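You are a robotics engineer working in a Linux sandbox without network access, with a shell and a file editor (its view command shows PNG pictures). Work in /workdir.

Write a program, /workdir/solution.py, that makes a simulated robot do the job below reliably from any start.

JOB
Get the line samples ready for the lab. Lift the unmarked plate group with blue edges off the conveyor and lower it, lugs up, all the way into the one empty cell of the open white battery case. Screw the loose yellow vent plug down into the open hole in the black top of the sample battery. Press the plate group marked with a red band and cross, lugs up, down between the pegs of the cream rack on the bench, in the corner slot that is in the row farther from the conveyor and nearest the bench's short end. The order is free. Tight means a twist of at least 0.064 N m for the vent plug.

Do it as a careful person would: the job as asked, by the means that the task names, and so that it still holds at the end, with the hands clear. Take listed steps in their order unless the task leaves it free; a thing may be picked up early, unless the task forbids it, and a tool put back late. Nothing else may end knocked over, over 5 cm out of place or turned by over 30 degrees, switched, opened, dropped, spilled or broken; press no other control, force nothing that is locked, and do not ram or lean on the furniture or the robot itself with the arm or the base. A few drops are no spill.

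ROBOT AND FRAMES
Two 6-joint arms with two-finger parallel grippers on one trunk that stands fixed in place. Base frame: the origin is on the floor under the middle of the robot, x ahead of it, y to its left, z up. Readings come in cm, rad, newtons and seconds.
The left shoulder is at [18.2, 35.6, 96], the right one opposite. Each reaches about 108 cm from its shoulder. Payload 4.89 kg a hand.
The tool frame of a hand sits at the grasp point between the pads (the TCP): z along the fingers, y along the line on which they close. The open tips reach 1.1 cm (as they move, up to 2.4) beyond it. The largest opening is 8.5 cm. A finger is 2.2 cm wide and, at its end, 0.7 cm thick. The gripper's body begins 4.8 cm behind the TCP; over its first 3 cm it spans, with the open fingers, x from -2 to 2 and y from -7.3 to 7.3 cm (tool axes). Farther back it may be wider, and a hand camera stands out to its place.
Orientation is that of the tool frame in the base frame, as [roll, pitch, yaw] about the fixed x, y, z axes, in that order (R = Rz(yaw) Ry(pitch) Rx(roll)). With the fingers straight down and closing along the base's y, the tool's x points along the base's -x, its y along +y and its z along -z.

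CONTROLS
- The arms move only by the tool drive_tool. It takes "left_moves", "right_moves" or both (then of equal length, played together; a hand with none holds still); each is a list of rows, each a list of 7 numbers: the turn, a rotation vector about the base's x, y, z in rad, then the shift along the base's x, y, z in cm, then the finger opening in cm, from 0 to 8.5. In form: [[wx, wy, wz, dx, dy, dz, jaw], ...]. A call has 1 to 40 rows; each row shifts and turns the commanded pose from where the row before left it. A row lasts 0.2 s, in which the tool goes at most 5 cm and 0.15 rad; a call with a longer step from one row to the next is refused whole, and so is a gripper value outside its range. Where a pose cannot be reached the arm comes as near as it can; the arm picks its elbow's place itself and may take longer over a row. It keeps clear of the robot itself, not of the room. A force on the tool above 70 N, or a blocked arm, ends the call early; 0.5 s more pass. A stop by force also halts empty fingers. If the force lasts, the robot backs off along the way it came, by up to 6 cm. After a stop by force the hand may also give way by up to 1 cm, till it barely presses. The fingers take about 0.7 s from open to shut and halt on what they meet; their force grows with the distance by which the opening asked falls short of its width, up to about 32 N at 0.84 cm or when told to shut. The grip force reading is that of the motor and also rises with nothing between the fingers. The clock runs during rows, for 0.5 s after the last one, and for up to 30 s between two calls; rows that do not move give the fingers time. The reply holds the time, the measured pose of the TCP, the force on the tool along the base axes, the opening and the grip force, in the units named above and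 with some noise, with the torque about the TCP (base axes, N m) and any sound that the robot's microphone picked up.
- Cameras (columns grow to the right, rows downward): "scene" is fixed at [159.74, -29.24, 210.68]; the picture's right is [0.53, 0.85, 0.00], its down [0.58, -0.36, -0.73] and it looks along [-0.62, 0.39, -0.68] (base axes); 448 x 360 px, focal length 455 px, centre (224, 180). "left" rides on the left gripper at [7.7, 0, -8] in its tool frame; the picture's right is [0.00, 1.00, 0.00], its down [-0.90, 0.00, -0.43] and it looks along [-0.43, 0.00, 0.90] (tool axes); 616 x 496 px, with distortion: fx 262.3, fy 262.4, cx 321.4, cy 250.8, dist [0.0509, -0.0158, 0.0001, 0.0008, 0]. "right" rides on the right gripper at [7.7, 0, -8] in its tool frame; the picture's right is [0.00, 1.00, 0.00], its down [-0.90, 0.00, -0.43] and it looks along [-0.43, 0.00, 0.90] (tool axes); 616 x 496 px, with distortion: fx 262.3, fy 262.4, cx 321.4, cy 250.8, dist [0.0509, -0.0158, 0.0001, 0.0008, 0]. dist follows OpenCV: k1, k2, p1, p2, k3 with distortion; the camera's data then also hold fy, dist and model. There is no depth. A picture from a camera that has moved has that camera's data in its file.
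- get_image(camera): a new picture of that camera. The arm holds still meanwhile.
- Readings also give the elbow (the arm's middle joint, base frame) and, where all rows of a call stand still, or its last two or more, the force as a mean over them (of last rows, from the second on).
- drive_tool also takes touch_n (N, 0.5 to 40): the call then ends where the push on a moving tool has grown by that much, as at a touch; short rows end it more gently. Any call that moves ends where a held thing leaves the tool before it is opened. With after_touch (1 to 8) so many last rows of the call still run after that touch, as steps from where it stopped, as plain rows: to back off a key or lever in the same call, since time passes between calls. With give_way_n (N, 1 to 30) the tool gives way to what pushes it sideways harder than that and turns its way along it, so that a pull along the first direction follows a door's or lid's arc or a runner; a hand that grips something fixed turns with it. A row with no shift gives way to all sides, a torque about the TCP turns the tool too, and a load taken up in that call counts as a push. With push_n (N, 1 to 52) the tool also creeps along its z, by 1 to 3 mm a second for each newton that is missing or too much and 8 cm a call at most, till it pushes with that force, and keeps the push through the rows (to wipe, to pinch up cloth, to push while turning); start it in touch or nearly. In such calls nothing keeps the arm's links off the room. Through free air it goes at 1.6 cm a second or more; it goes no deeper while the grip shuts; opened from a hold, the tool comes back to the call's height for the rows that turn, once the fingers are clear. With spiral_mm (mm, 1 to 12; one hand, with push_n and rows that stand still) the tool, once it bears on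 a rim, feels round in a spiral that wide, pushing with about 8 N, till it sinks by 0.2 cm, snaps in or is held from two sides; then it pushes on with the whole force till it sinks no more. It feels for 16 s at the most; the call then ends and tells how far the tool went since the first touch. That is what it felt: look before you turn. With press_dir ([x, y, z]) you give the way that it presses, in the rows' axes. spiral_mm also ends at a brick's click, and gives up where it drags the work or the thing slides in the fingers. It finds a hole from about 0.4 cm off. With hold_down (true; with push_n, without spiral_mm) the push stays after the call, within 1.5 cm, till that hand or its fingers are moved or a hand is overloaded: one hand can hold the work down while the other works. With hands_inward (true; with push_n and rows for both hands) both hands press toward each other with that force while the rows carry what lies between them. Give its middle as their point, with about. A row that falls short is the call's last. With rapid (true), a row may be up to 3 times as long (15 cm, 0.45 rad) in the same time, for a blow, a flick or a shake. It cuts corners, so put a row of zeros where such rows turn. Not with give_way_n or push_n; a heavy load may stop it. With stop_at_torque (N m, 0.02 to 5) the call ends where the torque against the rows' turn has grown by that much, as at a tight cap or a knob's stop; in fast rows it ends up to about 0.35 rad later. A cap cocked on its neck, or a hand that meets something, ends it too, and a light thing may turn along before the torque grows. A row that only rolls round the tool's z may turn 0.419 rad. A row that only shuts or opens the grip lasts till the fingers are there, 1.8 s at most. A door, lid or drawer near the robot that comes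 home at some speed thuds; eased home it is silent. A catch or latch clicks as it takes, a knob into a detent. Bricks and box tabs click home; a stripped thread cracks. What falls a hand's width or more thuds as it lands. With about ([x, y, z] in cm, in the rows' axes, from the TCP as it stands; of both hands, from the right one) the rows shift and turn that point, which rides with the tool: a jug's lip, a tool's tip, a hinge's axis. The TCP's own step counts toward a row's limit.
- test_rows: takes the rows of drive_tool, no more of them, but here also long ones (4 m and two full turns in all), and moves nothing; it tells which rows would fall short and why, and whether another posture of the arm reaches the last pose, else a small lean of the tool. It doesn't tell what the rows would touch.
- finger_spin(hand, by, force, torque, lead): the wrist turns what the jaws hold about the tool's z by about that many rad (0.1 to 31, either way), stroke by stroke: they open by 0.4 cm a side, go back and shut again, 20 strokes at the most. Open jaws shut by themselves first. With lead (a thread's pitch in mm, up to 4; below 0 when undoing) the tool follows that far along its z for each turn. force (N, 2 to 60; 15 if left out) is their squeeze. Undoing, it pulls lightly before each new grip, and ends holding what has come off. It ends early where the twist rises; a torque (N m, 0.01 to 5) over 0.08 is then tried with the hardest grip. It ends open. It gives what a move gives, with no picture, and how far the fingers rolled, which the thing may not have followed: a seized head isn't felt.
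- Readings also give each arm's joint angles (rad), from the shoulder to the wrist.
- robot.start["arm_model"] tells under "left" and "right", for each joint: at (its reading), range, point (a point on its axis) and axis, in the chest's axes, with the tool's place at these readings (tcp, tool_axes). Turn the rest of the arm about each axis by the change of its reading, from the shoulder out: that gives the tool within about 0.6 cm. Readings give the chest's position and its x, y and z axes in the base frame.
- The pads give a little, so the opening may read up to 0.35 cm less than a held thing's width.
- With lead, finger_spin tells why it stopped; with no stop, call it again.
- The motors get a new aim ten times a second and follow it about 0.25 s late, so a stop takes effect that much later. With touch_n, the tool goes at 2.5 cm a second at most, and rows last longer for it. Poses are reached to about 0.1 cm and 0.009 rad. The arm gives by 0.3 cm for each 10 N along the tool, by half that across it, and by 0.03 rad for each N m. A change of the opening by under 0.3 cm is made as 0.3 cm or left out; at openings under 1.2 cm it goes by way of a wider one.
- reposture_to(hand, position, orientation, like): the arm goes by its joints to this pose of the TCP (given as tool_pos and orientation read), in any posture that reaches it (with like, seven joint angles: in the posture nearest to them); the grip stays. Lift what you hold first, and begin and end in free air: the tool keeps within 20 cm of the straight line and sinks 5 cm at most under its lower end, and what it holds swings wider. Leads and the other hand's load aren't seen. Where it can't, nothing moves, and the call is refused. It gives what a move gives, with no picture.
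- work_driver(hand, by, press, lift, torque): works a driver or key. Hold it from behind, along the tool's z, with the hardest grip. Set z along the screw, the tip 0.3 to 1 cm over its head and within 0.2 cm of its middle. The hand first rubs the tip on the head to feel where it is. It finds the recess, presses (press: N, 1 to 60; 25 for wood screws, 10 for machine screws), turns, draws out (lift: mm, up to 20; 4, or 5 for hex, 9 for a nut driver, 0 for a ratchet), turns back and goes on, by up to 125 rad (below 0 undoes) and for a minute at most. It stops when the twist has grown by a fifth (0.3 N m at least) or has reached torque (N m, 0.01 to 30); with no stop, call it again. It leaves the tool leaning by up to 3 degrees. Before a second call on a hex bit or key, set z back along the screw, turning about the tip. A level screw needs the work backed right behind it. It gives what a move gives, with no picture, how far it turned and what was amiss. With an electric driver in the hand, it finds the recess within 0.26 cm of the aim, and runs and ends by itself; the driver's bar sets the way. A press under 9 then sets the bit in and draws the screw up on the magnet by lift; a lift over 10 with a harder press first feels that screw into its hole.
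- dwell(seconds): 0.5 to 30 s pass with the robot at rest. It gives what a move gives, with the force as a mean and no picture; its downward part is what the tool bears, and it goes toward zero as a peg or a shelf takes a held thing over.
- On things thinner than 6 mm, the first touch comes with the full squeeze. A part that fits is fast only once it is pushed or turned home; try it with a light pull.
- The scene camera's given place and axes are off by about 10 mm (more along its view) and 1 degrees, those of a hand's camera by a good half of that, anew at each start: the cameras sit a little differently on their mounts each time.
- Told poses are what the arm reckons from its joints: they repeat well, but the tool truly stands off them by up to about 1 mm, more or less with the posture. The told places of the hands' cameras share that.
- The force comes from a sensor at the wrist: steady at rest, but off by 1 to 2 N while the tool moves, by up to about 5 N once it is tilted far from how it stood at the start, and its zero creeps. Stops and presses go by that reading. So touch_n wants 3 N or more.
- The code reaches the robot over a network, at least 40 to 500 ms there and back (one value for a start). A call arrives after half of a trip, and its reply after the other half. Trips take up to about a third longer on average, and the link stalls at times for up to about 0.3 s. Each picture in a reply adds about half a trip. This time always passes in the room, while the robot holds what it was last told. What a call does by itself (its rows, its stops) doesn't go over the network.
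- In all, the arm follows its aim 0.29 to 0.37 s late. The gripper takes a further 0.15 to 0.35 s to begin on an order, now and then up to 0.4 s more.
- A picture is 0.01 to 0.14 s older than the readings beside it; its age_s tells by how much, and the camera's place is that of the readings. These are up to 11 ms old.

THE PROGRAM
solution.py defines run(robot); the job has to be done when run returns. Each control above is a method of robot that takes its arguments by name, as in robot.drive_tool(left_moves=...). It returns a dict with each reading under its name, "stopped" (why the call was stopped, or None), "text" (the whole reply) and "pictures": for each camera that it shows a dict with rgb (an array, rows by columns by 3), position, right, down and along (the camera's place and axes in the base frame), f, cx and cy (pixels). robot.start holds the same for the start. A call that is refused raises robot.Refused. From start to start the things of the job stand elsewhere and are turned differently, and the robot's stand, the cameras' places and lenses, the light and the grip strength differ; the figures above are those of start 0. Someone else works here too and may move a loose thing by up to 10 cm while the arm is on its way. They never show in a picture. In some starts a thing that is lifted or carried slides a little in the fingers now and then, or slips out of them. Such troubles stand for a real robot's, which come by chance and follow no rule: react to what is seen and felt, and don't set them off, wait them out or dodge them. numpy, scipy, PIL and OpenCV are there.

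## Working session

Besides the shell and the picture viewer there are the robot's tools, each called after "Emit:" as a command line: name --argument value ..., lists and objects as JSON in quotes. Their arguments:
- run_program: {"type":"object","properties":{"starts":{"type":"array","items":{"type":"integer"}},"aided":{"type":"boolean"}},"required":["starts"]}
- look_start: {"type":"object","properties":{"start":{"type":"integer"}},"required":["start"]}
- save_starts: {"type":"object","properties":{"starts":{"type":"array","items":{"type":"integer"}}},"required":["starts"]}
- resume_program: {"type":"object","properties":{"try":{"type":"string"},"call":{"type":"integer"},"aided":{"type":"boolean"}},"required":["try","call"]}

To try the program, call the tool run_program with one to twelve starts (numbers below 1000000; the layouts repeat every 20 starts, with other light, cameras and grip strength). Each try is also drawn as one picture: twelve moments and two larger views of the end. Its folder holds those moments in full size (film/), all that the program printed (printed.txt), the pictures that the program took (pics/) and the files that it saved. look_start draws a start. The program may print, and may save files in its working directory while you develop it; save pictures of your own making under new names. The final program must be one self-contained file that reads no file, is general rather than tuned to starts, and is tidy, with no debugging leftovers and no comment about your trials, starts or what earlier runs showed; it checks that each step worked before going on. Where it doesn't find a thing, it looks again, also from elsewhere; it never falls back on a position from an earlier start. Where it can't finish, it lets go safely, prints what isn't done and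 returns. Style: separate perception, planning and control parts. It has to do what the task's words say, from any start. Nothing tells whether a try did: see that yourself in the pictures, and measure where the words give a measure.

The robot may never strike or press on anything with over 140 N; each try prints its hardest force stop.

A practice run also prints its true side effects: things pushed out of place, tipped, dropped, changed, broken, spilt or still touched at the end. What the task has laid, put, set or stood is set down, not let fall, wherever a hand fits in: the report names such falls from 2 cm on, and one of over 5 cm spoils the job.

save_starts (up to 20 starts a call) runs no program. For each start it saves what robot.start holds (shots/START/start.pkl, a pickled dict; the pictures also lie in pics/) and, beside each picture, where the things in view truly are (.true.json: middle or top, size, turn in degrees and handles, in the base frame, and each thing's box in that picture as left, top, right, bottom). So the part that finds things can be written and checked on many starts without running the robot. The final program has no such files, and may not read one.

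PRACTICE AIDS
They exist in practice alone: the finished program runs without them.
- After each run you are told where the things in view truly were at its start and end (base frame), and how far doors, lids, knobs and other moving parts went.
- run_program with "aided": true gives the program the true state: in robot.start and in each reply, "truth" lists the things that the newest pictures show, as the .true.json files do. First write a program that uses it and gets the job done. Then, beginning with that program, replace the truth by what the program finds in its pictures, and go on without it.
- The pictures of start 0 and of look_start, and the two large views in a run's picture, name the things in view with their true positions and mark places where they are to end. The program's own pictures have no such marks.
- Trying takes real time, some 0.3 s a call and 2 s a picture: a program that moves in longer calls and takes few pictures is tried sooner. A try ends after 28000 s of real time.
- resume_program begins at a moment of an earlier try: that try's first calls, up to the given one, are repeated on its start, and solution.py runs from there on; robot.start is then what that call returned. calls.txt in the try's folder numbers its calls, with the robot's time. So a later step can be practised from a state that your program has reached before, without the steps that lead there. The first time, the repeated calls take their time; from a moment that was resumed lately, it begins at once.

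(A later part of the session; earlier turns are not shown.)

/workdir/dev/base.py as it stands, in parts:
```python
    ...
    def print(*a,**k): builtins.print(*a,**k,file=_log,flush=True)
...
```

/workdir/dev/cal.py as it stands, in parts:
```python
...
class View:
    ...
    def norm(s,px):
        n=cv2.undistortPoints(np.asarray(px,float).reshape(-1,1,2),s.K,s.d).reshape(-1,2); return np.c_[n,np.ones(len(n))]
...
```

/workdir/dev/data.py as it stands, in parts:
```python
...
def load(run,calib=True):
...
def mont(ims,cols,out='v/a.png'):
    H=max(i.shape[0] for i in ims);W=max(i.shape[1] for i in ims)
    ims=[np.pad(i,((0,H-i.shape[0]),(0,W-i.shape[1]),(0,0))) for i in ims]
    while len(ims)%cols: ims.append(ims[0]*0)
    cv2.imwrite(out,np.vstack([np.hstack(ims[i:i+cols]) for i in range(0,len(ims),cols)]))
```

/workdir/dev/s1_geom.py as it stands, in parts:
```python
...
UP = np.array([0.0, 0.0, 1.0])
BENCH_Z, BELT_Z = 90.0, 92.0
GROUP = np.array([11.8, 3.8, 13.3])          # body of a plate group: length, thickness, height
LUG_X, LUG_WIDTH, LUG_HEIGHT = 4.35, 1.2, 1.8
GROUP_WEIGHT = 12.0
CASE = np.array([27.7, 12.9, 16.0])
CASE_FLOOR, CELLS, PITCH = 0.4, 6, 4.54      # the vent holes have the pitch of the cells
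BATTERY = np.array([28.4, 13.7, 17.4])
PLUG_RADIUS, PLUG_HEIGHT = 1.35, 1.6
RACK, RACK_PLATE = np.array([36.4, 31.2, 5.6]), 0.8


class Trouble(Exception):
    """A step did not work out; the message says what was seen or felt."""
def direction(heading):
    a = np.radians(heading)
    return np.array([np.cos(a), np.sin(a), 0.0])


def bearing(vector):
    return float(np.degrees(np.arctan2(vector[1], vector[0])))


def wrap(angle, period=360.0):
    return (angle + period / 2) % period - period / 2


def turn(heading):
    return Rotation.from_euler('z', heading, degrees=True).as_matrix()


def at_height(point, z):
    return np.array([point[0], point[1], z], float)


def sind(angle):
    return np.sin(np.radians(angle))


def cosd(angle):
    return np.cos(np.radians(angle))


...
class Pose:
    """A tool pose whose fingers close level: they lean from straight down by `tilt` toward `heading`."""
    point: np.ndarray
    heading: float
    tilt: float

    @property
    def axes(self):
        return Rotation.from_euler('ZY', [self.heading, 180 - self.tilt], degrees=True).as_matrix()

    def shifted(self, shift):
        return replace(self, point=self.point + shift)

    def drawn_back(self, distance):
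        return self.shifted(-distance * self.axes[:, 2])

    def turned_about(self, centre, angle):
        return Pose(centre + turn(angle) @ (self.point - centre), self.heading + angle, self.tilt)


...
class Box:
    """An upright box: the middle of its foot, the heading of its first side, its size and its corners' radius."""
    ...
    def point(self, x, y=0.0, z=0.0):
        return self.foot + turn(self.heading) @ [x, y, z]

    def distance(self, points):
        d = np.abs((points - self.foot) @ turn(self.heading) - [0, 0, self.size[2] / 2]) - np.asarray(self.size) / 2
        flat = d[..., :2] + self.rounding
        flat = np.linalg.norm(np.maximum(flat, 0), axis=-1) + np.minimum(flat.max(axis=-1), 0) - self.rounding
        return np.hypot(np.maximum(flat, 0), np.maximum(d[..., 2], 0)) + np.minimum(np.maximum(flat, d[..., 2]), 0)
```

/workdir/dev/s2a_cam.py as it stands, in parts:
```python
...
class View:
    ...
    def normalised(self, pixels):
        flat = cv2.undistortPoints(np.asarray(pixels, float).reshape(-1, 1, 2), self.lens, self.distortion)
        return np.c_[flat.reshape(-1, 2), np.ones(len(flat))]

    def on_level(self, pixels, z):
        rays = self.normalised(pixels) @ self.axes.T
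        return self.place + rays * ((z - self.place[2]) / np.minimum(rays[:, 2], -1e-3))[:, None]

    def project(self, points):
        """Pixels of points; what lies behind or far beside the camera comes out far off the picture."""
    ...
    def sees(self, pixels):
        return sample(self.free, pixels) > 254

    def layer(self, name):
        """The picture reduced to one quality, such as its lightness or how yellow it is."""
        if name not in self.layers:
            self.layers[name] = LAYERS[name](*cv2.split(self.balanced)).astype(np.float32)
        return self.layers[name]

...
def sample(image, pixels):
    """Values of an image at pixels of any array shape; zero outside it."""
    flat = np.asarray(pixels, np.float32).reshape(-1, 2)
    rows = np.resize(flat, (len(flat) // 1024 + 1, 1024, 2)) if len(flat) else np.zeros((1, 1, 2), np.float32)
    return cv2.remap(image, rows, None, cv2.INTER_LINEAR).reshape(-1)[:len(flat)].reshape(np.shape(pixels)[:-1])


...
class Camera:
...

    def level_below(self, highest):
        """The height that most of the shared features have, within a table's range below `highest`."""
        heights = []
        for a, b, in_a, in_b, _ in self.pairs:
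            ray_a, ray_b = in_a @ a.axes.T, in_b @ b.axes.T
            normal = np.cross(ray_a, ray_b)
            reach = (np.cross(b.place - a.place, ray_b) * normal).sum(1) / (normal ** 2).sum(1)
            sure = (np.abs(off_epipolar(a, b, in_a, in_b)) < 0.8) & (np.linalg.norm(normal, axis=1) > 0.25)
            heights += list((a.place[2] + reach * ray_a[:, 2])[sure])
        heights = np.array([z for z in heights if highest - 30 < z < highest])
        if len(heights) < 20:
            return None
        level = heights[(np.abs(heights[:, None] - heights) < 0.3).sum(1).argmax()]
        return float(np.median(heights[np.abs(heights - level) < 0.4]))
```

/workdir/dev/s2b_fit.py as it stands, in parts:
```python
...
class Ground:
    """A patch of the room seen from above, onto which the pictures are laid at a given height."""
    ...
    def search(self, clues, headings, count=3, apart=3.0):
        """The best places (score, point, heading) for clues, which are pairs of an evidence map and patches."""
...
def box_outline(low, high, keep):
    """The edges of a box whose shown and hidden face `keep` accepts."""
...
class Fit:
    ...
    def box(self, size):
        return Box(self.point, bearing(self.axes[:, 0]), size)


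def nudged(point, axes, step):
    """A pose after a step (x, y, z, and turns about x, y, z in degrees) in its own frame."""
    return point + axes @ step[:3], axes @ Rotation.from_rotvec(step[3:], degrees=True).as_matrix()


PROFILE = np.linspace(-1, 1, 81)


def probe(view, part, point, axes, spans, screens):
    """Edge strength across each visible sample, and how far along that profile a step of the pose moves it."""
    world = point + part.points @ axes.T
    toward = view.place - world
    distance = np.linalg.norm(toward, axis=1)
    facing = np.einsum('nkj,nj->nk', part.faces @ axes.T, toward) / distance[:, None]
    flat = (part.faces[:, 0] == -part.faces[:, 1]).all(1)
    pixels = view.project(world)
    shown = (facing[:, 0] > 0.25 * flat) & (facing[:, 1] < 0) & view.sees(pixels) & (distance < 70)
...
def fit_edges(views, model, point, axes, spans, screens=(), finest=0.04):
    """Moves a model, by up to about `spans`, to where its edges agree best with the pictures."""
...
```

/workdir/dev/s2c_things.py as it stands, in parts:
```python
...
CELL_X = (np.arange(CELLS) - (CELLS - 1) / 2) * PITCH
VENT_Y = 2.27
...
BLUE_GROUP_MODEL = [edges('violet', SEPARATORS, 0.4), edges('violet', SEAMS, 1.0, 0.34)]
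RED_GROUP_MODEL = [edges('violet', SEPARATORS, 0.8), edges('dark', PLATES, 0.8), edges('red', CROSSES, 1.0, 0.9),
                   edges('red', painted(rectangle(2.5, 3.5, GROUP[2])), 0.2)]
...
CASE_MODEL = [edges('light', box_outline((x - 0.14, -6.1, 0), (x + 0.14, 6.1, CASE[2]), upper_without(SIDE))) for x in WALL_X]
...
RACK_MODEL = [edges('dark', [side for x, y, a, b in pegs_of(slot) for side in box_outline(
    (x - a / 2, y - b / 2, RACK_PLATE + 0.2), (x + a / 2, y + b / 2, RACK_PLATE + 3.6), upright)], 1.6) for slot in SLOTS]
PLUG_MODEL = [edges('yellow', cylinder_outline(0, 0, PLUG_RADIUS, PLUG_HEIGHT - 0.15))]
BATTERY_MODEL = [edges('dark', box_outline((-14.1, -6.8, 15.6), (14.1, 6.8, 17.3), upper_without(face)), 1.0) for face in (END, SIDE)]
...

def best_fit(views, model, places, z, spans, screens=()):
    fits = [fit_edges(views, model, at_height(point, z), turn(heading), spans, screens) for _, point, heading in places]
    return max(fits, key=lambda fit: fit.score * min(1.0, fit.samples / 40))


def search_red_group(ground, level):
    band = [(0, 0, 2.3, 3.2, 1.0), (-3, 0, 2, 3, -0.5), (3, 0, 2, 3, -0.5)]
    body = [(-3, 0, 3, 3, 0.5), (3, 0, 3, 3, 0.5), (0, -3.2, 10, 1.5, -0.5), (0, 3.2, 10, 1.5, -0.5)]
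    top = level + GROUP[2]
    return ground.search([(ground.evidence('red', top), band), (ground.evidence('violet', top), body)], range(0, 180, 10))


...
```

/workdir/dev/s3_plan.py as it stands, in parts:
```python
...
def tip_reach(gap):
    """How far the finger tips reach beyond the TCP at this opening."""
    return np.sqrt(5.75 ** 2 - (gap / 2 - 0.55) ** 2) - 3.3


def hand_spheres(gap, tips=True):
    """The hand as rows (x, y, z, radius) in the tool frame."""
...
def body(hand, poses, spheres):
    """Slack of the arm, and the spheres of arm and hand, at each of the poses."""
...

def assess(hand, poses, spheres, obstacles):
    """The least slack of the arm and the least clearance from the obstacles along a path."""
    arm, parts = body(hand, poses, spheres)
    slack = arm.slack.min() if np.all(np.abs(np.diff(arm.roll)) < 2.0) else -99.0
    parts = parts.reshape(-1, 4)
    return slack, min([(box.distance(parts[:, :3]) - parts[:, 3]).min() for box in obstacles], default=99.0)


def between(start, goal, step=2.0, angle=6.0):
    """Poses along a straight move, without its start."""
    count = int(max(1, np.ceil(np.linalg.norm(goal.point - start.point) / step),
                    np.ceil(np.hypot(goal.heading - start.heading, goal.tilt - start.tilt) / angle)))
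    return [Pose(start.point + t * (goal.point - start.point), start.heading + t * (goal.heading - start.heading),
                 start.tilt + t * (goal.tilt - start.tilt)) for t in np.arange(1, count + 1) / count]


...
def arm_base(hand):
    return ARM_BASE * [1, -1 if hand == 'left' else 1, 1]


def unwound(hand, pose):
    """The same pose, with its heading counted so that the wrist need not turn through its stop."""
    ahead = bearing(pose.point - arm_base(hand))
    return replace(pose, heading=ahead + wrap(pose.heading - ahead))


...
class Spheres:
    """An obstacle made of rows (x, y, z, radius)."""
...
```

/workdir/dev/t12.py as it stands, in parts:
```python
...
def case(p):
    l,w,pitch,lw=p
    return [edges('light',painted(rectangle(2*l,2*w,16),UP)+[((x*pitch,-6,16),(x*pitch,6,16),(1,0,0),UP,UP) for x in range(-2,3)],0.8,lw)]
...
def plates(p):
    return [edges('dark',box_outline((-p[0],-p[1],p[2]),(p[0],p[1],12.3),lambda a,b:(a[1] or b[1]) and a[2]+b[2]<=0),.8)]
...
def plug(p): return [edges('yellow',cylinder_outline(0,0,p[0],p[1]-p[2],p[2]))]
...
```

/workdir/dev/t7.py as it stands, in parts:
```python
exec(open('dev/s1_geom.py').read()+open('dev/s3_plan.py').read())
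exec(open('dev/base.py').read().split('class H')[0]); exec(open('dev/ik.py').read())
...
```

```bash
cd /workdir; ls shots | wc -l; cat > dev/t19.py <<'E'
exec(open('dev/data.py').read())
def draw(v,boxes):
    im=v.rgb[:,:,::-1].copy()
    for b,col in zip(boxes,[(0,255,0),(0,0,255),(255,0,255),(0,255,255),(255,255,0)]):
        s=np.array(b.size)
        for a,c,*_ in box_outline((-s[0]/2,-s[1]/2,0),(s[0]/2,s[1]/2,s[2]),lambda a,b:True):
            P=np.array([b.point(*(a+(c-a)*t)) for t in np.linspace(0,1,60)]); ok=((P-v.place)@v.axes)[:,2]>3
            for p in v.project(P[ok]): cv2.circle(im,tuple(p.astype(int)),1,col,-1)
    return im
W,T=load('019_start0'); B=T['blue']; rack=Box(T['slot']+10.25*U-11.25*V-.8*UP,45,RACK)
boxes=[Box(rack.point(22.75,3.25),45,(5,5,100)),Box(B.point(0,45,0),45,(30,60,35)),Box(B.point(0,0,-12),45,(26,200,13.5))]
mont([draw(W[h][n],boxes) for h,n in(('left','s0'),('left','s4'),('left','s5'),('left','s3'),('right','s2'),('left','case1'))],3)
E
python dev/t19.py
```

```text
20
```

View /workdir/v/a.png

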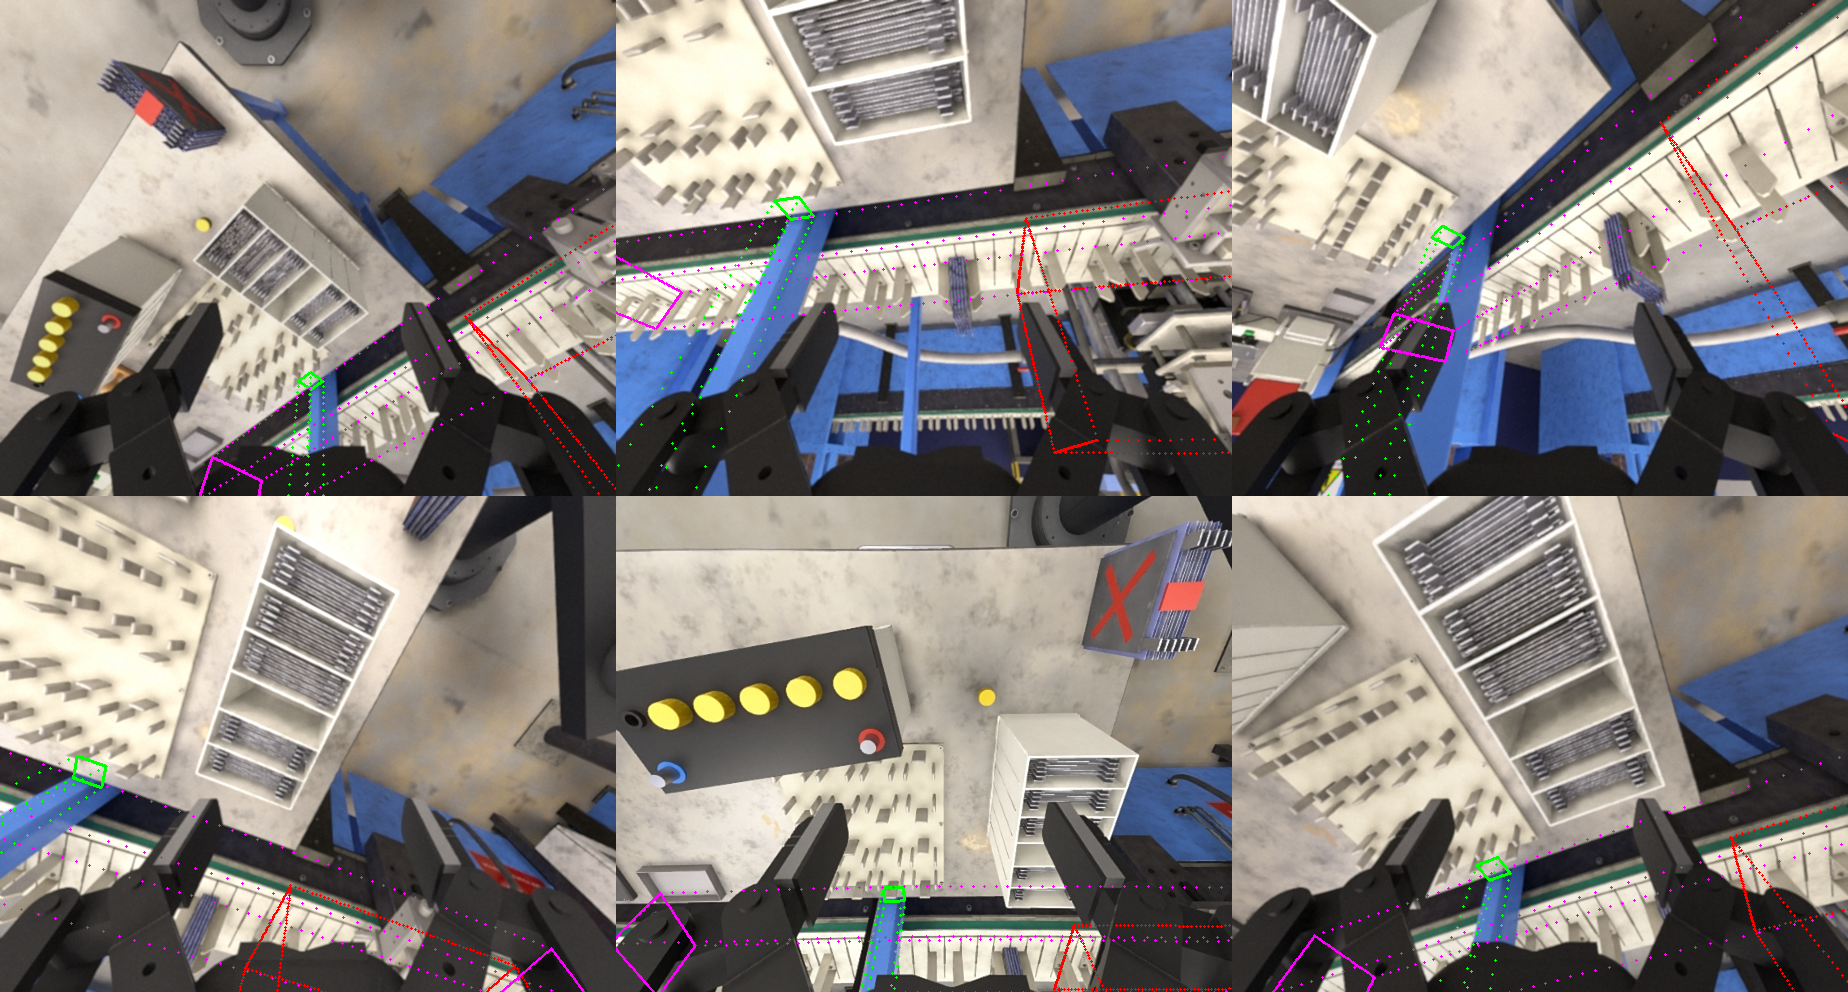

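```bash
cd /workdir; python - <<'E'
p='dev/s1_geom.py'; s=open(p).read()
s=s.replace("""GROUP_WEIGHT = 12.0
""","")
s=s.replace("""RACK, RACK_PLATE = np.array([36.4, 31.2, 5.6]), 0.8
""","""RACK, RACK_PLATE = np.array([36.4, 31.2, 5.6]), 0.8
NECK_HEIGHT, THREAD_LEAD = 0.5, 0.4          # where a loose plug rests above the lid; its way for each turn
""")
s=s.replace("""    tilt: float

    @property
    def axes""","""    tilt: float

    @classmethod
    def of(cls, point, axes, near_heading):
        heading = near_heading + wrap(bearing(axes[:, 1]) - 90 - near_heading)
        return cls(point, heading, float(np.degrees(np.arctan2(axes[:, 2] @ direction(heading), -axes[2, 2]))))

    @property
    def axes""")
s=s.replace("""    def distance(self, points):
        d = np.abs""","""    def facing(self, heading):
        return replace(self, heading=heading)

    def distance(self, points):
        d = np.abs""")
open(p,'w').write(s)

p='dev/s2a_cam.py'; s=open(p).read()
s=s[:s.index("\n    def level_below")]+"\n\n"
s=s.replace("""    def on_level(self, pixels, z):
        rays = self.normalised(pixels) @ self.axes.T
        return self.place + rays * ((z - self.place[2]) / np.minimum(rays[:, 2], -1e-3))[:, None]

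""","")
open(p,'w').write(s)

p='dev/s2b_fit.py'; s=open(p).read()
s=s.replace('''def nudged(point, axes, step):
    """A pose after a step (x, y, z, and turns about x, y, z in degrees) in its own frame."""
    return point + axes @ step[:3], axes @ Rotation.from_rotvec(step[3:], degrees=True).as_matrix()
''','''def nudged(point, axes, step):
    """A pose after a step (x, y, z, and turns about x, y, z in degrees) in its own frame."""
    turned = axes @ Rotation.from_rotvec(step[3:], degrees=True).as_matrix()
    return point + axes @ step[:3] + (axes - turned) @ PIVOT, turned
''').replace('''PROFILE = np.linspace(-1, 1, 81)


def probe''','''def probe''').replace('''def nudged(''','''PROFILE = np.linspace(-1, 1, 81)
PIVOT = 10 * UP             # a held group leans about a point near the fingers


def nudged(''')
open(p,'w').write(s)

p='dev/s2c_things.py'; s=open(p).read()
s=s[:s.index("def best_fit")]+s[s.index("def search_red_group"):]
s=s.rstrip()+'''


@dataclass(frozen=True, eq=False)
class Kind:
    """What is known about a thing before it is seen."""
    name: str
    size: tuple
    level: float
    search: object
    model: list
    least_score: float
    least_part: float = 0.0
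    turn_span: float = 6.0

    def fit(self, views, foot, heading, screens, span=1.3):
        return fit_edges(views, self.model, foot, turn(heading), [span, span, 0, 0, 0, self.turn_span], screens)

    def convincing(self, fit):
        return fit.samples >= 20 and fit.score >= self.least_score and fit.weakest >= self.least_part

    def refit(self, views, box, screens):
        """The thing's exact place if it still stands at about `box`, else None."""
        fit = self.fit(views, box.foot, box.heading, screens)
        return fit.box(self.size) if self.convincing(fit) and np.linalg.norm(fit.point - box.foot) < 1.8 else None

    def find(self, views, screens):
        """The thing's place anywhere in the pictures, or None."""
        found = []
        for strength, point, heading in self.search(Ground(views), self.level):
            fit = self.fit(views, at_height(point, self.level), heading, screens)
            if self.convincing(fit):
                found.append((strength * (fit.score + fit.weakest), fit))
        return max(found, key=lambda pair: pair[0])[1].box(self.size) if found else None


WITH_LUGS = GROUP + LUG_HEIGHT * UP
RED_GROUP = Kind('red-marked plate group', WITH_LUGS, BENCH_Z, search_red_group, RED_GROUP_MODEL, 0.45)
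BLUE_GROUP = Kind('blue-edged plate group', WITH_LUGS, BELT_Z, search_blue_group, BLUE_GROUP_MODEL, 0.55)
OPEN_CASE = Kind('open case', CASE, BENCH_Z, search_case, CASE_MODEL, 0.45)
PEG_RACK = Kind('rack', RACK, BENCH_Z, search_rack, RACK_MODEL, 0.36, 0.17)
LOOSE_PLUG = Kind('loose vent plug', (2.7, 2.7, PLUG_HEIGHT), BENCH_Z, search_plug, PLUG_MODEL, 0.55, turn_span=0)
SAMPLE_BATTERY = Kind('sample battery', BATTERY + 2.3 * UP, BENCH_Z, search_battery, BATTERY_MODEL, 0.35, 0.2)


def cell_texture(views, case, x):
    """How strongly the top of a cell is striped by plates."""
    points = np.array([[case.point(x + a, y, 13.6) for a in np.arange(-1.5, 1.5, 0.1)] for y in np.arange(-3, 3.1, 0.5)])
    stripes = []
    for view in views:
        sight = view.place - points
        at_rim = (points + sight * (CASE[2] - 13.6) / sight[..., 2:] - case.foot) @ turn(case.heading)
        pixels = view.project(points)
        seen = view.sees(pixels) & (np.abs(at_rim[..., :2] - [x, 0]) < [1.8, 5.8]).all(-1) & (np.linalg.norm(sight, axis=-1) < 40)
        light = sample(view.layer('light'), pixels)
        stripes += list(np.abs(light[:, :-6] + light[:, 6:] - 2 * light[:, 3:-3])[seen[:, :-6] & seen[:, 6:]])
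    return np.mean(stripes) if len(stripes) > 30 else np.inf


def empty_cell(views, case):
    """The place along the case of the one cell that shows no plates."""
    texture = np.array([cell_texture(views, case, x) for x in CELL_X])
    least, next_least = np.sort(texture)[:2]
    if not least < 0.55 * next_least < np.inf:
        raise Trouble('the pictures show no single empty cell')
    return CELL_X[texture.argmin()]


def open_vents(views, battery):
    """The places along the battery of the vents that show no yellow plug."""
    def yellow(x):
        values = []
        for view in views:
            pixels = view.project(battery.point(x, VENT_Y, BATTERY[2] + 1.2))
            values += [sample(view.layer('yellow'), pixels)] if view.sees(pixels) else []
        return np.mean(values) if values else 1.0

    return [x for x in CELL_X if yellow(x) < 0.4]


def rack_slot(rack, conveyor):
    """The corner slot in the row farther from the conveyor, at the end of the bench where the robot stands."""
    x = max((-10.25, 10.25), key=lambda x: abs((rack.point(x) - conveyor.foot) @ direction(conveyor.heading)))
    y = min((-11.25, 11.25), key=lambda y: np.linalg.norm(rack.point(x, y)[:2]))
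    return Box(rack.point(x, y, RACK_PLATE), rack.heading, WITH_LUGS)


'''
open(p,'w').write(s)

p='dev/s3_plan.py'; s=open(p).read()
old=s[s.index("def assess("):s.index("def between(")]
new='''def room(hand, poses, spheres, obstacles):
    """The arm's posture, and its clearance from the obstacles, at each of the poses."""
    arm, parts = body(hand, poses, spheres)
    rows = parts.reshape(-1, 4)
    gaps = [(obstacle.distance(rows[:, :3]) - rows[:, 3]).reshape(len(poses), -1).min(1) for obstacle in obstacles]
    return arm, np.min(gaps + [np.full(len(poses), 99.0)], 0)


def assess(hand, poses, spheres, obstacles):
    """The least slack of the arm and the least clearance from the obstacles along a path."""
    arm, clearance = room(hand, poses, spheres, obstacles)
    return arm.slack.min() if np.all(np.abs(np.diff(arm.roll)) < 2.0) else -99.0, clearance.min()


'''
s=s.replace(old,new)
open(p,'w').write(s)
E
cat > dev/s3b_grips.py <<'E'
# ======================================================================================================
# Planning: grips
# ======================================================================================================

# Grips on the faces of a plate group that keep the palm and knuckles off its lugs:
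# tilt -> how far the TCP stays short of the group's middle, and how far it is below the top of the plates.
FACE_GRIPS = {20: (0.3, 1.3), 35: (0.3, 0.5), 45: (0.5, 0.0), 50: (0.7, 0.15)}
END_GRIP = (5.5, 0.9)
BELT_TILT = 50
WIDE, PLUG_OPEN, LUG_OPEN = 7.5, 3.7, 3.0    # finger openings round a group, the plug and a lug


def face_grip(hand, group, tilt, grip=None):
    short, depth = grip or FACE_GRIPS[tilt]
    return unwound(hand, Pose(group.point(-short, 0, GROUP[2] - depth), group.heading, tilt))


def both_ways(box):
    return [box, box.facing(box.heading + 180)]


def laden(group, grip):
    """The spheres of a hand that holds the group."""
    points = np.array([group.point(x, 0, z) for x in (-4.3, -1.4, 1.4, 4.3) for z in (2, 5, 8, 11, 13.2)])
    return np.vstack([hand_spheres(GROUP[1]), np.c_[(points - grip.point) @ grip.axes, np.full(len(points), 2.6)]])


def plan_bench_grip(hand, group, slot, obstacles):
    """A grip with which the group can be both lifted and lowered into the slot: (group, tilt, slot), facing the hand's way."""
    for tilt in FACE_GRIPS:
        options = []
        for source, target in itertools.product(both_ways(group), both_ways(slot)):
            poses = [face_grip(hand, box, tilt).shifted(z * UP) for box in (source, target) for z in range(0, 12, 2)]
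            arm, clearance = room(hand, poses, hand_spheres(WIDE), obstacles)
            if arm.slack.min() > 0.5 and clearance.min() > 0.8:
                options.append((abs(poses[0].heading - poses[-1].heading) - 20 * min(clearance.min(), 3), source, target))
        if options:
            _, source, target = min(options, key=lambda option: option[0])
            return source, tilt, target
    raise Trouble('no grip reaches both the group and its slot')


def plan_drag(hand, group, obstacles):
    """For a group beyond the reach of a grip at its middle: a grip at its near end, and how far to draw it nearer."""
    back = -direction(group.heading)
    ways = np.arange(0, 7.0, 0.25)
    slack = room(hand, [face_grip(hand, group, BELT_TILT).shifted(way * back + 1.5 * UP) for way in ways],
                 hand_spheres(WIDE), [])[0].slack
    if slack[0] > 0.2:
        return None
    wanted = ways[(slack < 0.8).sum().clip(4, len(ways) - 1)]
    options = []
    for tilt in (40, 45, 50, 55, 60):
        grip = face_grip(hand, group, tilt, END_GRIP)
        arm, clearance = room(hand, [grip.shifted(way * back) for way in ways], hand_spheres(WIDE), obstacles)
        if arm.slack[0] > 0.2 and clearance[0] > 0.5:
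            options.append((min(wanted, ways[np.cumprod(clearance > 0.5).sum() - 1]), -tilt, grip))
    if not options:
        raise Trouble('the group on the conveyor is out of reach')
    way, _, grip = max(options, key=lambda option: option[:2])
    return grip, way


def plan_lift(hand, grip, height):
    """The steepest way up; an arm at full stretch has to come nearer as it rises."""
    path, way = [], 0.0
    for rise in np.linspace(1.5, height, 8):
        poses = [grip.shifted(rise * UP - (way + more) * direction(grip.heading)) for more in np.arange(0, 12, 0.25)]
        steps = np.argmax(room(hand, poses, hand_spheres(WIDE), [])[0].slack > min(0.1 * rise, 1.0))
        path.append(poses[steps])
        way += 0.25 * steps
    return path


def lug_pose(lug_top, heading, tilt, depth, gap=LUG_WIDTH):
    """The pose at which the lowest corners of the finger tips are `depth` below the top of a lug."""
    tips = Pose(lug_top + (1.1 * sind(tilt) - depth) * UP + sind(tilt) * direction(heading), heading, tilt)
    return tips.drawn_back(tip_reach(gap))


def plan_lug_grip(hand, group, seat_z, obstacles):
    """Heading and tilt for the second hand, which takes the group by the lug that is farther from the first."""
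    lug = group.point(LUG_X, 0, WITH_LUGS[2])
    for tilt, side in itertools.product(range(0, 45, 5), (90, -90)):
        grip = unwound(hand, lug_pose(lug, group.heading + side, tilt, 1.0))
        poses = [grip.shifted(3 * UP).drawn_back(3), grip.shifted(3 * UP), grip]
        seated = grip.shifted((seat_z - group.foot[2]) * UP)
        slack, clearance = assess(hand, poses, hand_spheres(LUG_OPEN), obstacles)
        if min(slack, assess(hand, [seated], hand_spheres(LUG_OPEN), [])[0]) > 1.0 and clearance > 0.3:
            return grip.heading, tilt
    raise Trouble('the second hand cannot reach the lug')


def plug_pose(foot, heading, tilt):
    """The pose at which the finger tips end just above the foot of a vent plug."""
    reach = tip_reach(2 * PLUG_RADIUS)
    point = foot + (reach * cosd(tilt) + 1.1 * sind(tilt) + 0.2) * UP - max(0, reach * sind(tilt) - 0.6) * direction(heading)
    return Pose(point, heading, tilt)


@dataclass
class PlugPlan:
    tilt: float
    pick_heading: float
    first: float            # each stroke turns the hand from this heading ...
    last: float             # ... clockwise to this one


def plan_plug(hand, plug, battery, vent, obstacles):
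    """The least tilt that lets the hand both pick the plug up and turn it in its hole."""
    hole = battery.point(vent, VENT_Y, BATTERY[2])
    lid = [Box(battery.foot, battery.heading, BATTERY - 0.3 * UP)]
    lid += [Box(battery.point(x, VENT_Y, BATTERY[2]), 0, LOOSE_PLUG.size, PLUG_RADIUS) for x in CELL_X if x != vent]
    lid += [Box(battery.point(x, -4.3, BATTERY[2]), 0, (2.8, 2.8, 2.3), 1.4) for x in (-11.5, 11.5)]
    options = []
    for tilt in range(0, 50, 5):
        headings = bearing(hole - arm_base(hand)) + np.arange(-75, 76, 5)
        arm, clearance = room(hand, [plug_pose(hole + z * UP, h, tilt) for z in (0, 2.5) for h in headings],
                              hand_spheres(PLUG_OPEN), lid + obstacles)
        free = ((arm.slack > 0.5) & (clearance > 0.1)).reshape(2, -1).all(0)
        stroke = max((list(h for h, _ in run) for ok, run in itertools.groupby(zip(headings, free), lambda p: p[1]) if ok),
                     key=len, default=[0])
        headings = bearing(plug.foot - arm_base(hand)) + np.arange(-150, 151, 10)
        arm, clearance = room(hand, [plug_pose(plug.foot + z * UP, h, tilt) for z in range(0, 22, 3) for h in headings],
                              hand_spheres(PLUG_OPEN + 1), obstacles + [battery])
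        clearance = np.where(arm.slack > 0.5, clearance, -9).reshape(-1, len(headings)).min(0)
        best = (np.minimum(clearance, 3) - 0.005 * np.abs(headings - stroke[-1])).argmax()
        middle, half = np.mean(stroke), min(35, np.ptp(stroke) / 2)
        if half >= 10 and clearance[best] > 0.4:
            merit = min(half, 25) + 10 * min(clearance[best], 1.2) - 0.3 * tilt
            options.append((merit, PlugPlan(tilt, headings[best], middle + half, middle - half)))
    if not options:
        raise Trouble('no grip reaches both the plug and its hole')
    return max(options, key=lambda option: option[0])[1]


def furniture(rack, conveyor):
    """The bench, the conveyor with its prongs and machine, and the post between the two."""
    boxes = [Box(np.array([110.0, 0.0, 0.0]), 0, (160, 240, BENCH_Z - 0.5))]
    if conveyor:
        boxes += [Box(conveyor.point(0, 0, -10), conveyor.heading, (28, 300, 11.5)),
                  Box(conveyor.point(0, 45), conveyor.heading, (30, 60, 35)),
                  Box(conveyor.point(-25, 40, -10), conveyor.heading, (20, 40, 22))]
    if conveyor and rack:
        boxes.append(Box(rack.foot + turn(conveyor.heading) @ [25, 5, 0], conveyor.heading, (8, 8, 120)))
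    return boxes


E
cat > dev/t20.py <<'E'
exec(open('dev/data.py').read())
import json
def layout(s):
    T={}; plugs=[]
    for f in glob.glob(f'shots/{s}/pics/*.true.json'):
        d=json.load(open(f)); d=d if isinstance(d,list) else d.get('things',d)
        for t in d:
            T[t['name']]=t
    slot=np.array(T['fourth rack slot']['top']); b=T['dry sample battery']
    blue=Box(at_height(T['plate group']['centre'],92),45,WITH_LUGS)
    red=at_height(T['red-crossed plate group']['centre'],90) if 'red-crossed plate group' in T else slot+[-39.6,-.7,-.8]
    return dict(slot=Box(slot,45,WITH_LUGS),rack=Box(slot+10.25*U-11.25*V-.8*UP,45,RACK),blue=blue,red=Box(red,45,WITH_LUGS),case=Box(red+[26.2,16.3,0],45,CASE),
      bat=Box(at_height(b['centre'],90),b['yaw']+90,SAMPLE_BATTERY.size),plug=Box(at_height(slot-16.5*U+11.45*V,90),0,LOOSE_PLUG.size))
if __name__=='__main__':
  for s in range(20):
    L=layout(s); F=furniture(L['rack'],L['blue']); t=time.time(); o=[]
    def tr(f):
        try: return f()
        except Trouble as e: return str(e)
    r=tr(lambda:plan_bench_grip('right',L['red'],L['slot'],F+[L['case'],L['bat']])); o.append(r if isinstance(r,str) else (r[0].heading,r[1],r[2].heading))
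    r=tr(lambda:plan_plug('right',L['plug'],L['bat'],CELL_X[0],F[1:]+[L['case'],L['slot'],L['rack']])); o.append(r if isinstance(r,str) else 't%d pick %d %d..%d'%(r.tilt,r.pick_heading,r.first,r.last))
    g=L['blue']
    for k in range(4):
        r=tr(lambda:plan_drag('left',g,F+[L['case']]))
        if r is None or isinstance(r,str): break
        o.append('drag t%d %.2f'%(r[0].tilt,r[1])); g=Box(g.point(-r[1]),45,WITH_LUGS)
    G=face_grip('left',g,50); P=plan_lift('left',G,17); o.append(r or 'lift %s clr %.1f %.1f'%(np.array([(G.point-p.point)@U for p in P]).round(1),assess('left',[G,G.drawn_back(5)],hand_spheres(WIDE),F+[L['case']])[1],assess('left',P[1:],laden(g,G),F+[L['case']])[1]))
    c=Box(L['case'].point(CELL_X[3],0,5.7),-45,WITH_LUGS); G=face_grip('left',c,50); other=Spheres(body('left',[G],hand_spheres(3.8))[1][0])
    o.append(tr(lambda:plan_lug_grip('right',c,90.4,F+[other,L['bat'],L['slot']])))
    print(s,*o,'%.1fs'%(time.time()-t))
E
python dev/t20.py
```

```text
0 no grip reaches both the group and its slot t10 pick 67 45..-24 drag t45 2.00 lift [0.  0.  1.3 2.5 3.7 5.  6.3 7.8] clr -1.1 -1.1 (45.00000000000001, 25) 0.3s
1 (45, 20, 45) t0 pick 63 47..-22 drag t55 1.75 lift [0.  0.  1.3 2.8 4.  5.5 6.7 8.5] clr -2.5 -2.5 (45.0, 20) 0.3s
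2 (45, 20, 45) t5 pick 53 42..-27 drag t55 1.75 lift [0.  0.  1.3 2.8 4.  5.5 6.7 8.5] clr -2.5 -2.5 (45.00000000000001, 25) 0.3s
3 (45, 20, 45) t0 pick 91 62..-7 lift [0. 0. 0. 0. 0. 0. 0. 0.] clr -2.6 -2.6 (45.0, 20) 0.3s
4 no grip reaches both the group and its slot t5 pick 73 39..-30 drag t55 0.75 lift [0.  1.  2.2 3.8 5.  6.5 7.8 9.5] clr -3.4 -2.5 (45.0, 25) 0.3s
5 (45, 20, 45) t35 pick 23 18..-31 the group on the conveyor is out of reach (45.00000000000001, 35) 0.3s
6 (45, 20, 45) t5 pick 97 58..-11 lift [0.  0.  0.  0.  0.8 2.  3.3 4.7] clr -3.4 -3.4 (45.0, 20) 0.3s
7 (45, 20, 45) t0 pick 78 39..-30 drag t60 1.75 drag t50 5.25 lift [0.  0.3 1.7 3.3 4.7 6.3 8.  9.7] clr 1.4 1.6 (45.000000000000014, 30) 0.3s
8 (45, 20, 45) t10 pick 101 60..-9 lift [0. 0. 0. 0. 0. 0. 0. 0.] clr -2.6 -2.6 (45.0, 15) 0.3sTraceback (most recent call last):
  File "/workdir/dev/t20.py", line 16, in <module>
    L=layout(s); F=furniture(L['rack'],L['blue']); t=time.time(); o=[]
  File "/workdir/dev/t20.py", line 9, in layout
    slot=np.array(T['fourth rack slot']['top']); b=T['dry sample battery']
                  ~^^^^^^^^^^^^^^^^^^^^
KeyError: 'fourth rack slot'
```

```bash
cd /workdir; python - <<'E'
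p='dev/t20.py'; s=open(p).read()
s=s.replace("slot=np.array(T['fourth rack slot']['top']); b=","slot=at_height(T['plate group']['centre']-56.8*U-21.7*V,90.8); b=")
open(p,'w').write(s)
E
cat > dev/t21.py <<'E'
exec(open('dev/t20.py').read().split("if __name__")[0])
def worst(hand,poses,sph,obs):
    arm,parts=body(hand,poses,sph); rows=parts.reshape(-1,4); o=[]
    for i,b in enumerate(obs):
        d=b.distance(rows[:,:3])-rows[:,3]; k=d.argmin()
        if d[k]<3: o.append('ob%d %.1f sph%d %s'%(i,d[k],k%parts.shape[1],((rows[k,:3]-b.foot)@turn(b.heading)).round()))
    return '%.1f'%arm.slack.min(),o
for s in (0,3,4,5,6):
    L=layout(s); F=furniture(L['rack'],L['blue'])
    print(s,'blue',worst('left',[face_grip('left',L['blue'],50)],hand_spheres(7.5),F+[L['case']]))
    print(s,'drag',worst('left',[face_grip('left',L['blue'],55,END_GRIP)],hand_spheres(7.5),F+[L['case']]))
    for k in('red','slot'): print(s,k,worst('right',[face_grip('right',L[k],20).shifted(z*UP) for z in range(0,12,2)],hand_spheres(7.5),F+[L['case'],L['bat']]))
E
python dev/t21.py
```

```text
0 blue ('-0.2', ['ob2 -2.9 sph26 [-16. -27.  22.]', 'ob3 1.1 sph19 [-11. -14.  27.]'])
0 drag ('4.3', ['ob2 2.1 sph26 [-21. -28.  19.]'])
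0 red ('28.9', [])
0 slot ('1.6', ['ob6 0.6 sph68 [15. -9. 19.]'])
3 blue ('6.8', ['ob2 -2.6 sph26 [-17. -27.  22.]'])
3 drag ('11.3', ['ob2 2.3 sph26 [-22. -28.  19.]'])
3 red ('30.8', [])
3 slot ('7.0', [])
4 blue ('0.1', ['ob2 -4.1 sph26 [-15. -28.  22.]', 'ob3 2.0 sph18 [-12. -11.  28.]'])
4 drag ('4.3', ['ob2 0.8 sph26 [-20. -28.  19.]', 'ob5 1.2 sph32 [19.  2. 18.]'])
4 red ('29.0', [])
4 slot ('4.5', ['ob6 -2.6 sph68 [14. -4. 19.]'])
5 blue ('0.1', ['ob2 -4.1 sph26 [-15. -28.  22.]', 'ob3 2.0 sph18 [-12. -11.  28.]'])
5 drag ('4.3', ['ob2 0.8 sph26 [-20. -28.  19.]', 'ob5 -2.0 sph32 [14.  7. 18.]'])
5 red ('25.8', [])
5 slot ('4.6', [])
6 blue ('3.5', ['ob2 -3.4 sph26 [-16. -27.  22.]'])
6 drag ('7.8', ['ob2 1.5 sph26 [-21. -28.  19.]'])
6 red ('31.8', [])
6 slot ('5.9', ['ob6 1.8 sph68 [-18.   4.  19.]'])
```

```bash
cd /workdir; python - <<'E'
p='dev/s3b_grips.py'; s=open(p).read()
s=s.replace("Box(conveyor.point(0, 45), conveyor.heading, (30, 60, 35)),","Box(conveyor.point(3, 54), conveyor.heading, (24, 60, 35)),")
s=s.replace("(20, 40, 22))","(20, 40, 19))")
old=s[s.index("    lid = [Box(battery.foot"):s.index("    options = []\n    for tilt in range(0, 50, 5)")]
s=s.replace(old,"    lid = battery_parts(battery, vent)\n")
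s=s.replace('''@dataclass
class PlugPlan''','''def battery_parts(battery, open_vent=None):
    """The battery as obstacles: its box, its plugs and its terminals."""
    parts = [Box(battery.foot, battery.heading, BATTERY - 0.3 * UP)]
    parts += [Box(battery.point(x, VENT_Y, BATTERY[2]), 0, LOOSE_PLUG.size, PLUG_RADIUS) for x in CELL_X if x != open_vent]
    return parts + [Box(battery.point(x, -4.3, BATTERY[2]), 0, (2.4, 2.4, 2.3), 1.2) for x in (-11.5, 11.5)]


@dataclass
class PlugPlan''')
open(p,'w').write(s)
E
cat > dev/t22.py <<'E'
exec(open('dev/t20.py').read().split("if __name__")[0])
for s in range(20):
    L=layout(s); F=furniture(L['rack'],L['blue']); o=[]
    for t,g,fl in((20,(.3,1.3),0),(20,(.3,.5),0),(15,(.3,.8),0),(10,(.3,.8),0),(5,(.3,.8),0),(-20,(-.3,1.3),180)):
        o.append('%4.1f/%4.1f'%assess('right',[face_grip('right',L['slot'].facing(45+fl),t,g).shifted(z*UP) for z in range(0,12,2)],hand_spheres(6),F+[L['case']]+battery_parts(L['bat'])))
    o.append(' | ')
    for t,g in((45,(.5,0)),(50,(.7,.15)),(55,(1,0)),(45,END_GRIP),(50,END_GRIP),(55,END_GRIP)):
        o.append('%4.1f/%4.1f'%assess('left',[face_grip('left',L['blue'],t,g)],hand_spheres(7.5),F+[L['case']]))
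    print('%2d'%s,*o)
E
python dev/t22.py
```

```text
 0  1.6/ 1.3  1.2/ 1.8 -0.9/ 2.7 -3.1/ 3.8 -5.3/ 4.9  1.6/ 7.4  |  -1.4/ 4.6 -0.2/ 4.1  0.8/ 5.6  2.5/ 8.3  3.5/ 6.8  4.3/ 5.6
 1  4.6/ 5.0  4.2/ 5.3  2.2/ 5.9 -0.0/ 6.8 -2.2/ 7.5  4.6/ 7.4  |  -1.0/ 3.8  0.1/ 4.8  1.0/ 5.7  2.6/ 7.2  3.6/ 5.8  4.3/ 4.4
 2  4.6/ 4.0  4.2/ 4.1  2.2/ 4.1 -0.0/ 4.1 -2.2/ 4.1  4.6/ 4.0  |  -1.0/ 3.8  0.1/ 4.8  1.0/ 5.7  2.6/ 6.5  3.6/ 4.4  4.3/ 2.6
 3  7.0/ 6.7  6.6/ 7.0  4.5/ 7.5  2.2/ 7.5 -0.0/ 7.5  7.0/ 7.4  |   5.5/ 4.8  6.8/ 5.7  7.8/ 6.6  9.5/ 7.2 10.5/ 5.3 11.3/ 4.0
 4  4.5/-1.1  4.2/-1.1  2.1/-0.8 -0.1/ 0.0 -2.3/ 0.9  4.5/ 3.1  |  -1.0/ 3.8  0.1/ 4.8  1.0/ 5.7  2.6/ 5.3  3.6/ 3.0  4.3/ 1.2
 5  4.6/ 7.5  4.2/ 7.6  2.2/ 7.6 -0.0/ 7.6 -2.2/ 7.6  4.6/ 7.5  |  -1.0/ 3.8  0.1/ 3.5  1.0/ 1.4  2.6/ 3.2  3.6/ 0.6  4.3/-2.0
 6  5.9/ 2.3  5.5/ 2.7  3.4/ 3.1  1.2/ 3.8 -1.0/ 4.4  5.9/ 4.7  |   2.3/ 4.3  3.5/ 5.2  4.4/ 6.1  6.1/ 7.8  7.1/ 6.1  7.8/ 4.7
 7  3.0/ 4.4  2.6/ 4.5  0.6/ 4.5 -1.5/ 4.5 -3.7/ 4.5  3.0/ 4.4  |  -4.5/ 3.5 -3.4/ 3.6 -2.5/ 2.4 -1.0/ 5.4 -0.1/ 4.0  0.6/ 2.8
 8  7.0/ 7.4  6.6/ 7.5  4.5/ 7.5  2.2/ 7.5 -0.0/ 7.5  7.0/ 7.4  |   5.5/ 4.8  6.8/ 5.7  7.8/ 6.6  9.5/ 8.5 10.5/ 7.1 11.3/ 5.8
 9  3.0/ 2.7  2.6/ 3.1  0.6/ 3.9 -1.5/ 5.0 -3.7/ 6.1  3.0/ 7.3  |  -4.5/ 3.5 -3.4/ 3.6 -2.5/ 2.4 -1.0/ 5.4 -0.1/ 4.0  0.6/ 5.0
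10  4.6/ 9.3  4.2/ 9.9  2.2/10.6 -0.0/ 9.8 -2.2/ 7.5  4.6/ 9.3  |  -1.0/ 3.8  0.1/ 4.8  1.0/ 5.6  2.6/ 5.2  3.6/ 3.0  4.3/ 1.2
11  4.6/ 7.4  4.2/ 7.5  2.2/ 7.5 -0.0/ 7.5 -2.2/ 7.5  4.6/ 7.4  |  -1.0/ 3.8  0.1/ 4.8  1.0/ 5.7  2.6/ 7.2  3.6/ 5.7  4.3/ 4.2
12  3.0/ 7.4  2.6/ 7.5  0.6/ 7.5 -1.5/ 7.5 -3.7/ 7.5  3.0/ 7.4  |  -4.5/ 3.5 -3.4/ 3.6 -2.5/ 2.4 -1.0/ 5.4 -0.1/ 4.0  0.6/ 5.0
13  5.9/ 7.4  5.5/ 7.5  3.4/ 7.5  1.2/ 7.5 -1.0/ 7.5  5.9/ 7.4  |   2.3/ 4.3  3.5/ 5.2  4.4/ 6.1  6.1/ 7.5  7.1/ 5.6  7.8/ 4.2
14  4.6/ 7.5  4.2/ 7.6  2.2/ 7.6 -0.0/ 7.6 -2.2/ 7.6  4.6/ 7.5  |  -1.0/ 3.8  0.1/ 4.8  1.0/ 5.7  2.6/ 7.2  3.6/ 5.8  4.3/ 4.3
15  4.6/ 0.1  4.2/ 0.4  2.2/ 1.2 -0.0/ 2.1 -2.2/ 3.2  4.6/ 5.9  |  -1.0/ 3.8  0.1/ 4.8  1.0/ 5.7  2.6/ 7.2  3.6/ 7.6  4.3/ 6.2
16  4.6/ 7.4  4.2/ 7.5  2.2/ 7.5 -0.0/ 7.5 -2.2/ 7.5  4.6/ 7.4  |  -1.0/ 3.8  0.1/ 4.3  1.0/ 2.2  2.6/ 3.5  3.6/ 0.9  4.3/-1.6
17  5.9/ 4.5  5.5/ 4.7  3.4/ 4.7  1.2/ 4.7 -1.0/ 4.7  5.9/ 4.5  |   2.3/ 4.3  3.5/ 5.2  4.4/ 5.9  6.1/ 5.8  7.1/ 3.6  7.8/ 1.9
18  3.0/ 7.4  2.6/ 7.5  0.6/ 7.5 -1.5/ 7.5 -3.7/ 7.5  3.0/ 7.4  |  -4.5/ 3.5 -3.4/ 3.6 -2.5/ 2.4 -1.0/ 3.9 -0.1/ 1.3  0.6/-1.2
19  5.9/ 8.0  5.5/ 8.2  3.4/ 8.7  1.2/ 9.2 -1.0/ 9.8  5.9/ 8.0  |   2.3/ 4.3  3.5/ 5.2  4.4/ 5.4  6.1/ 5.0  7.1/ 2.7  7.8/ 1.0
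```

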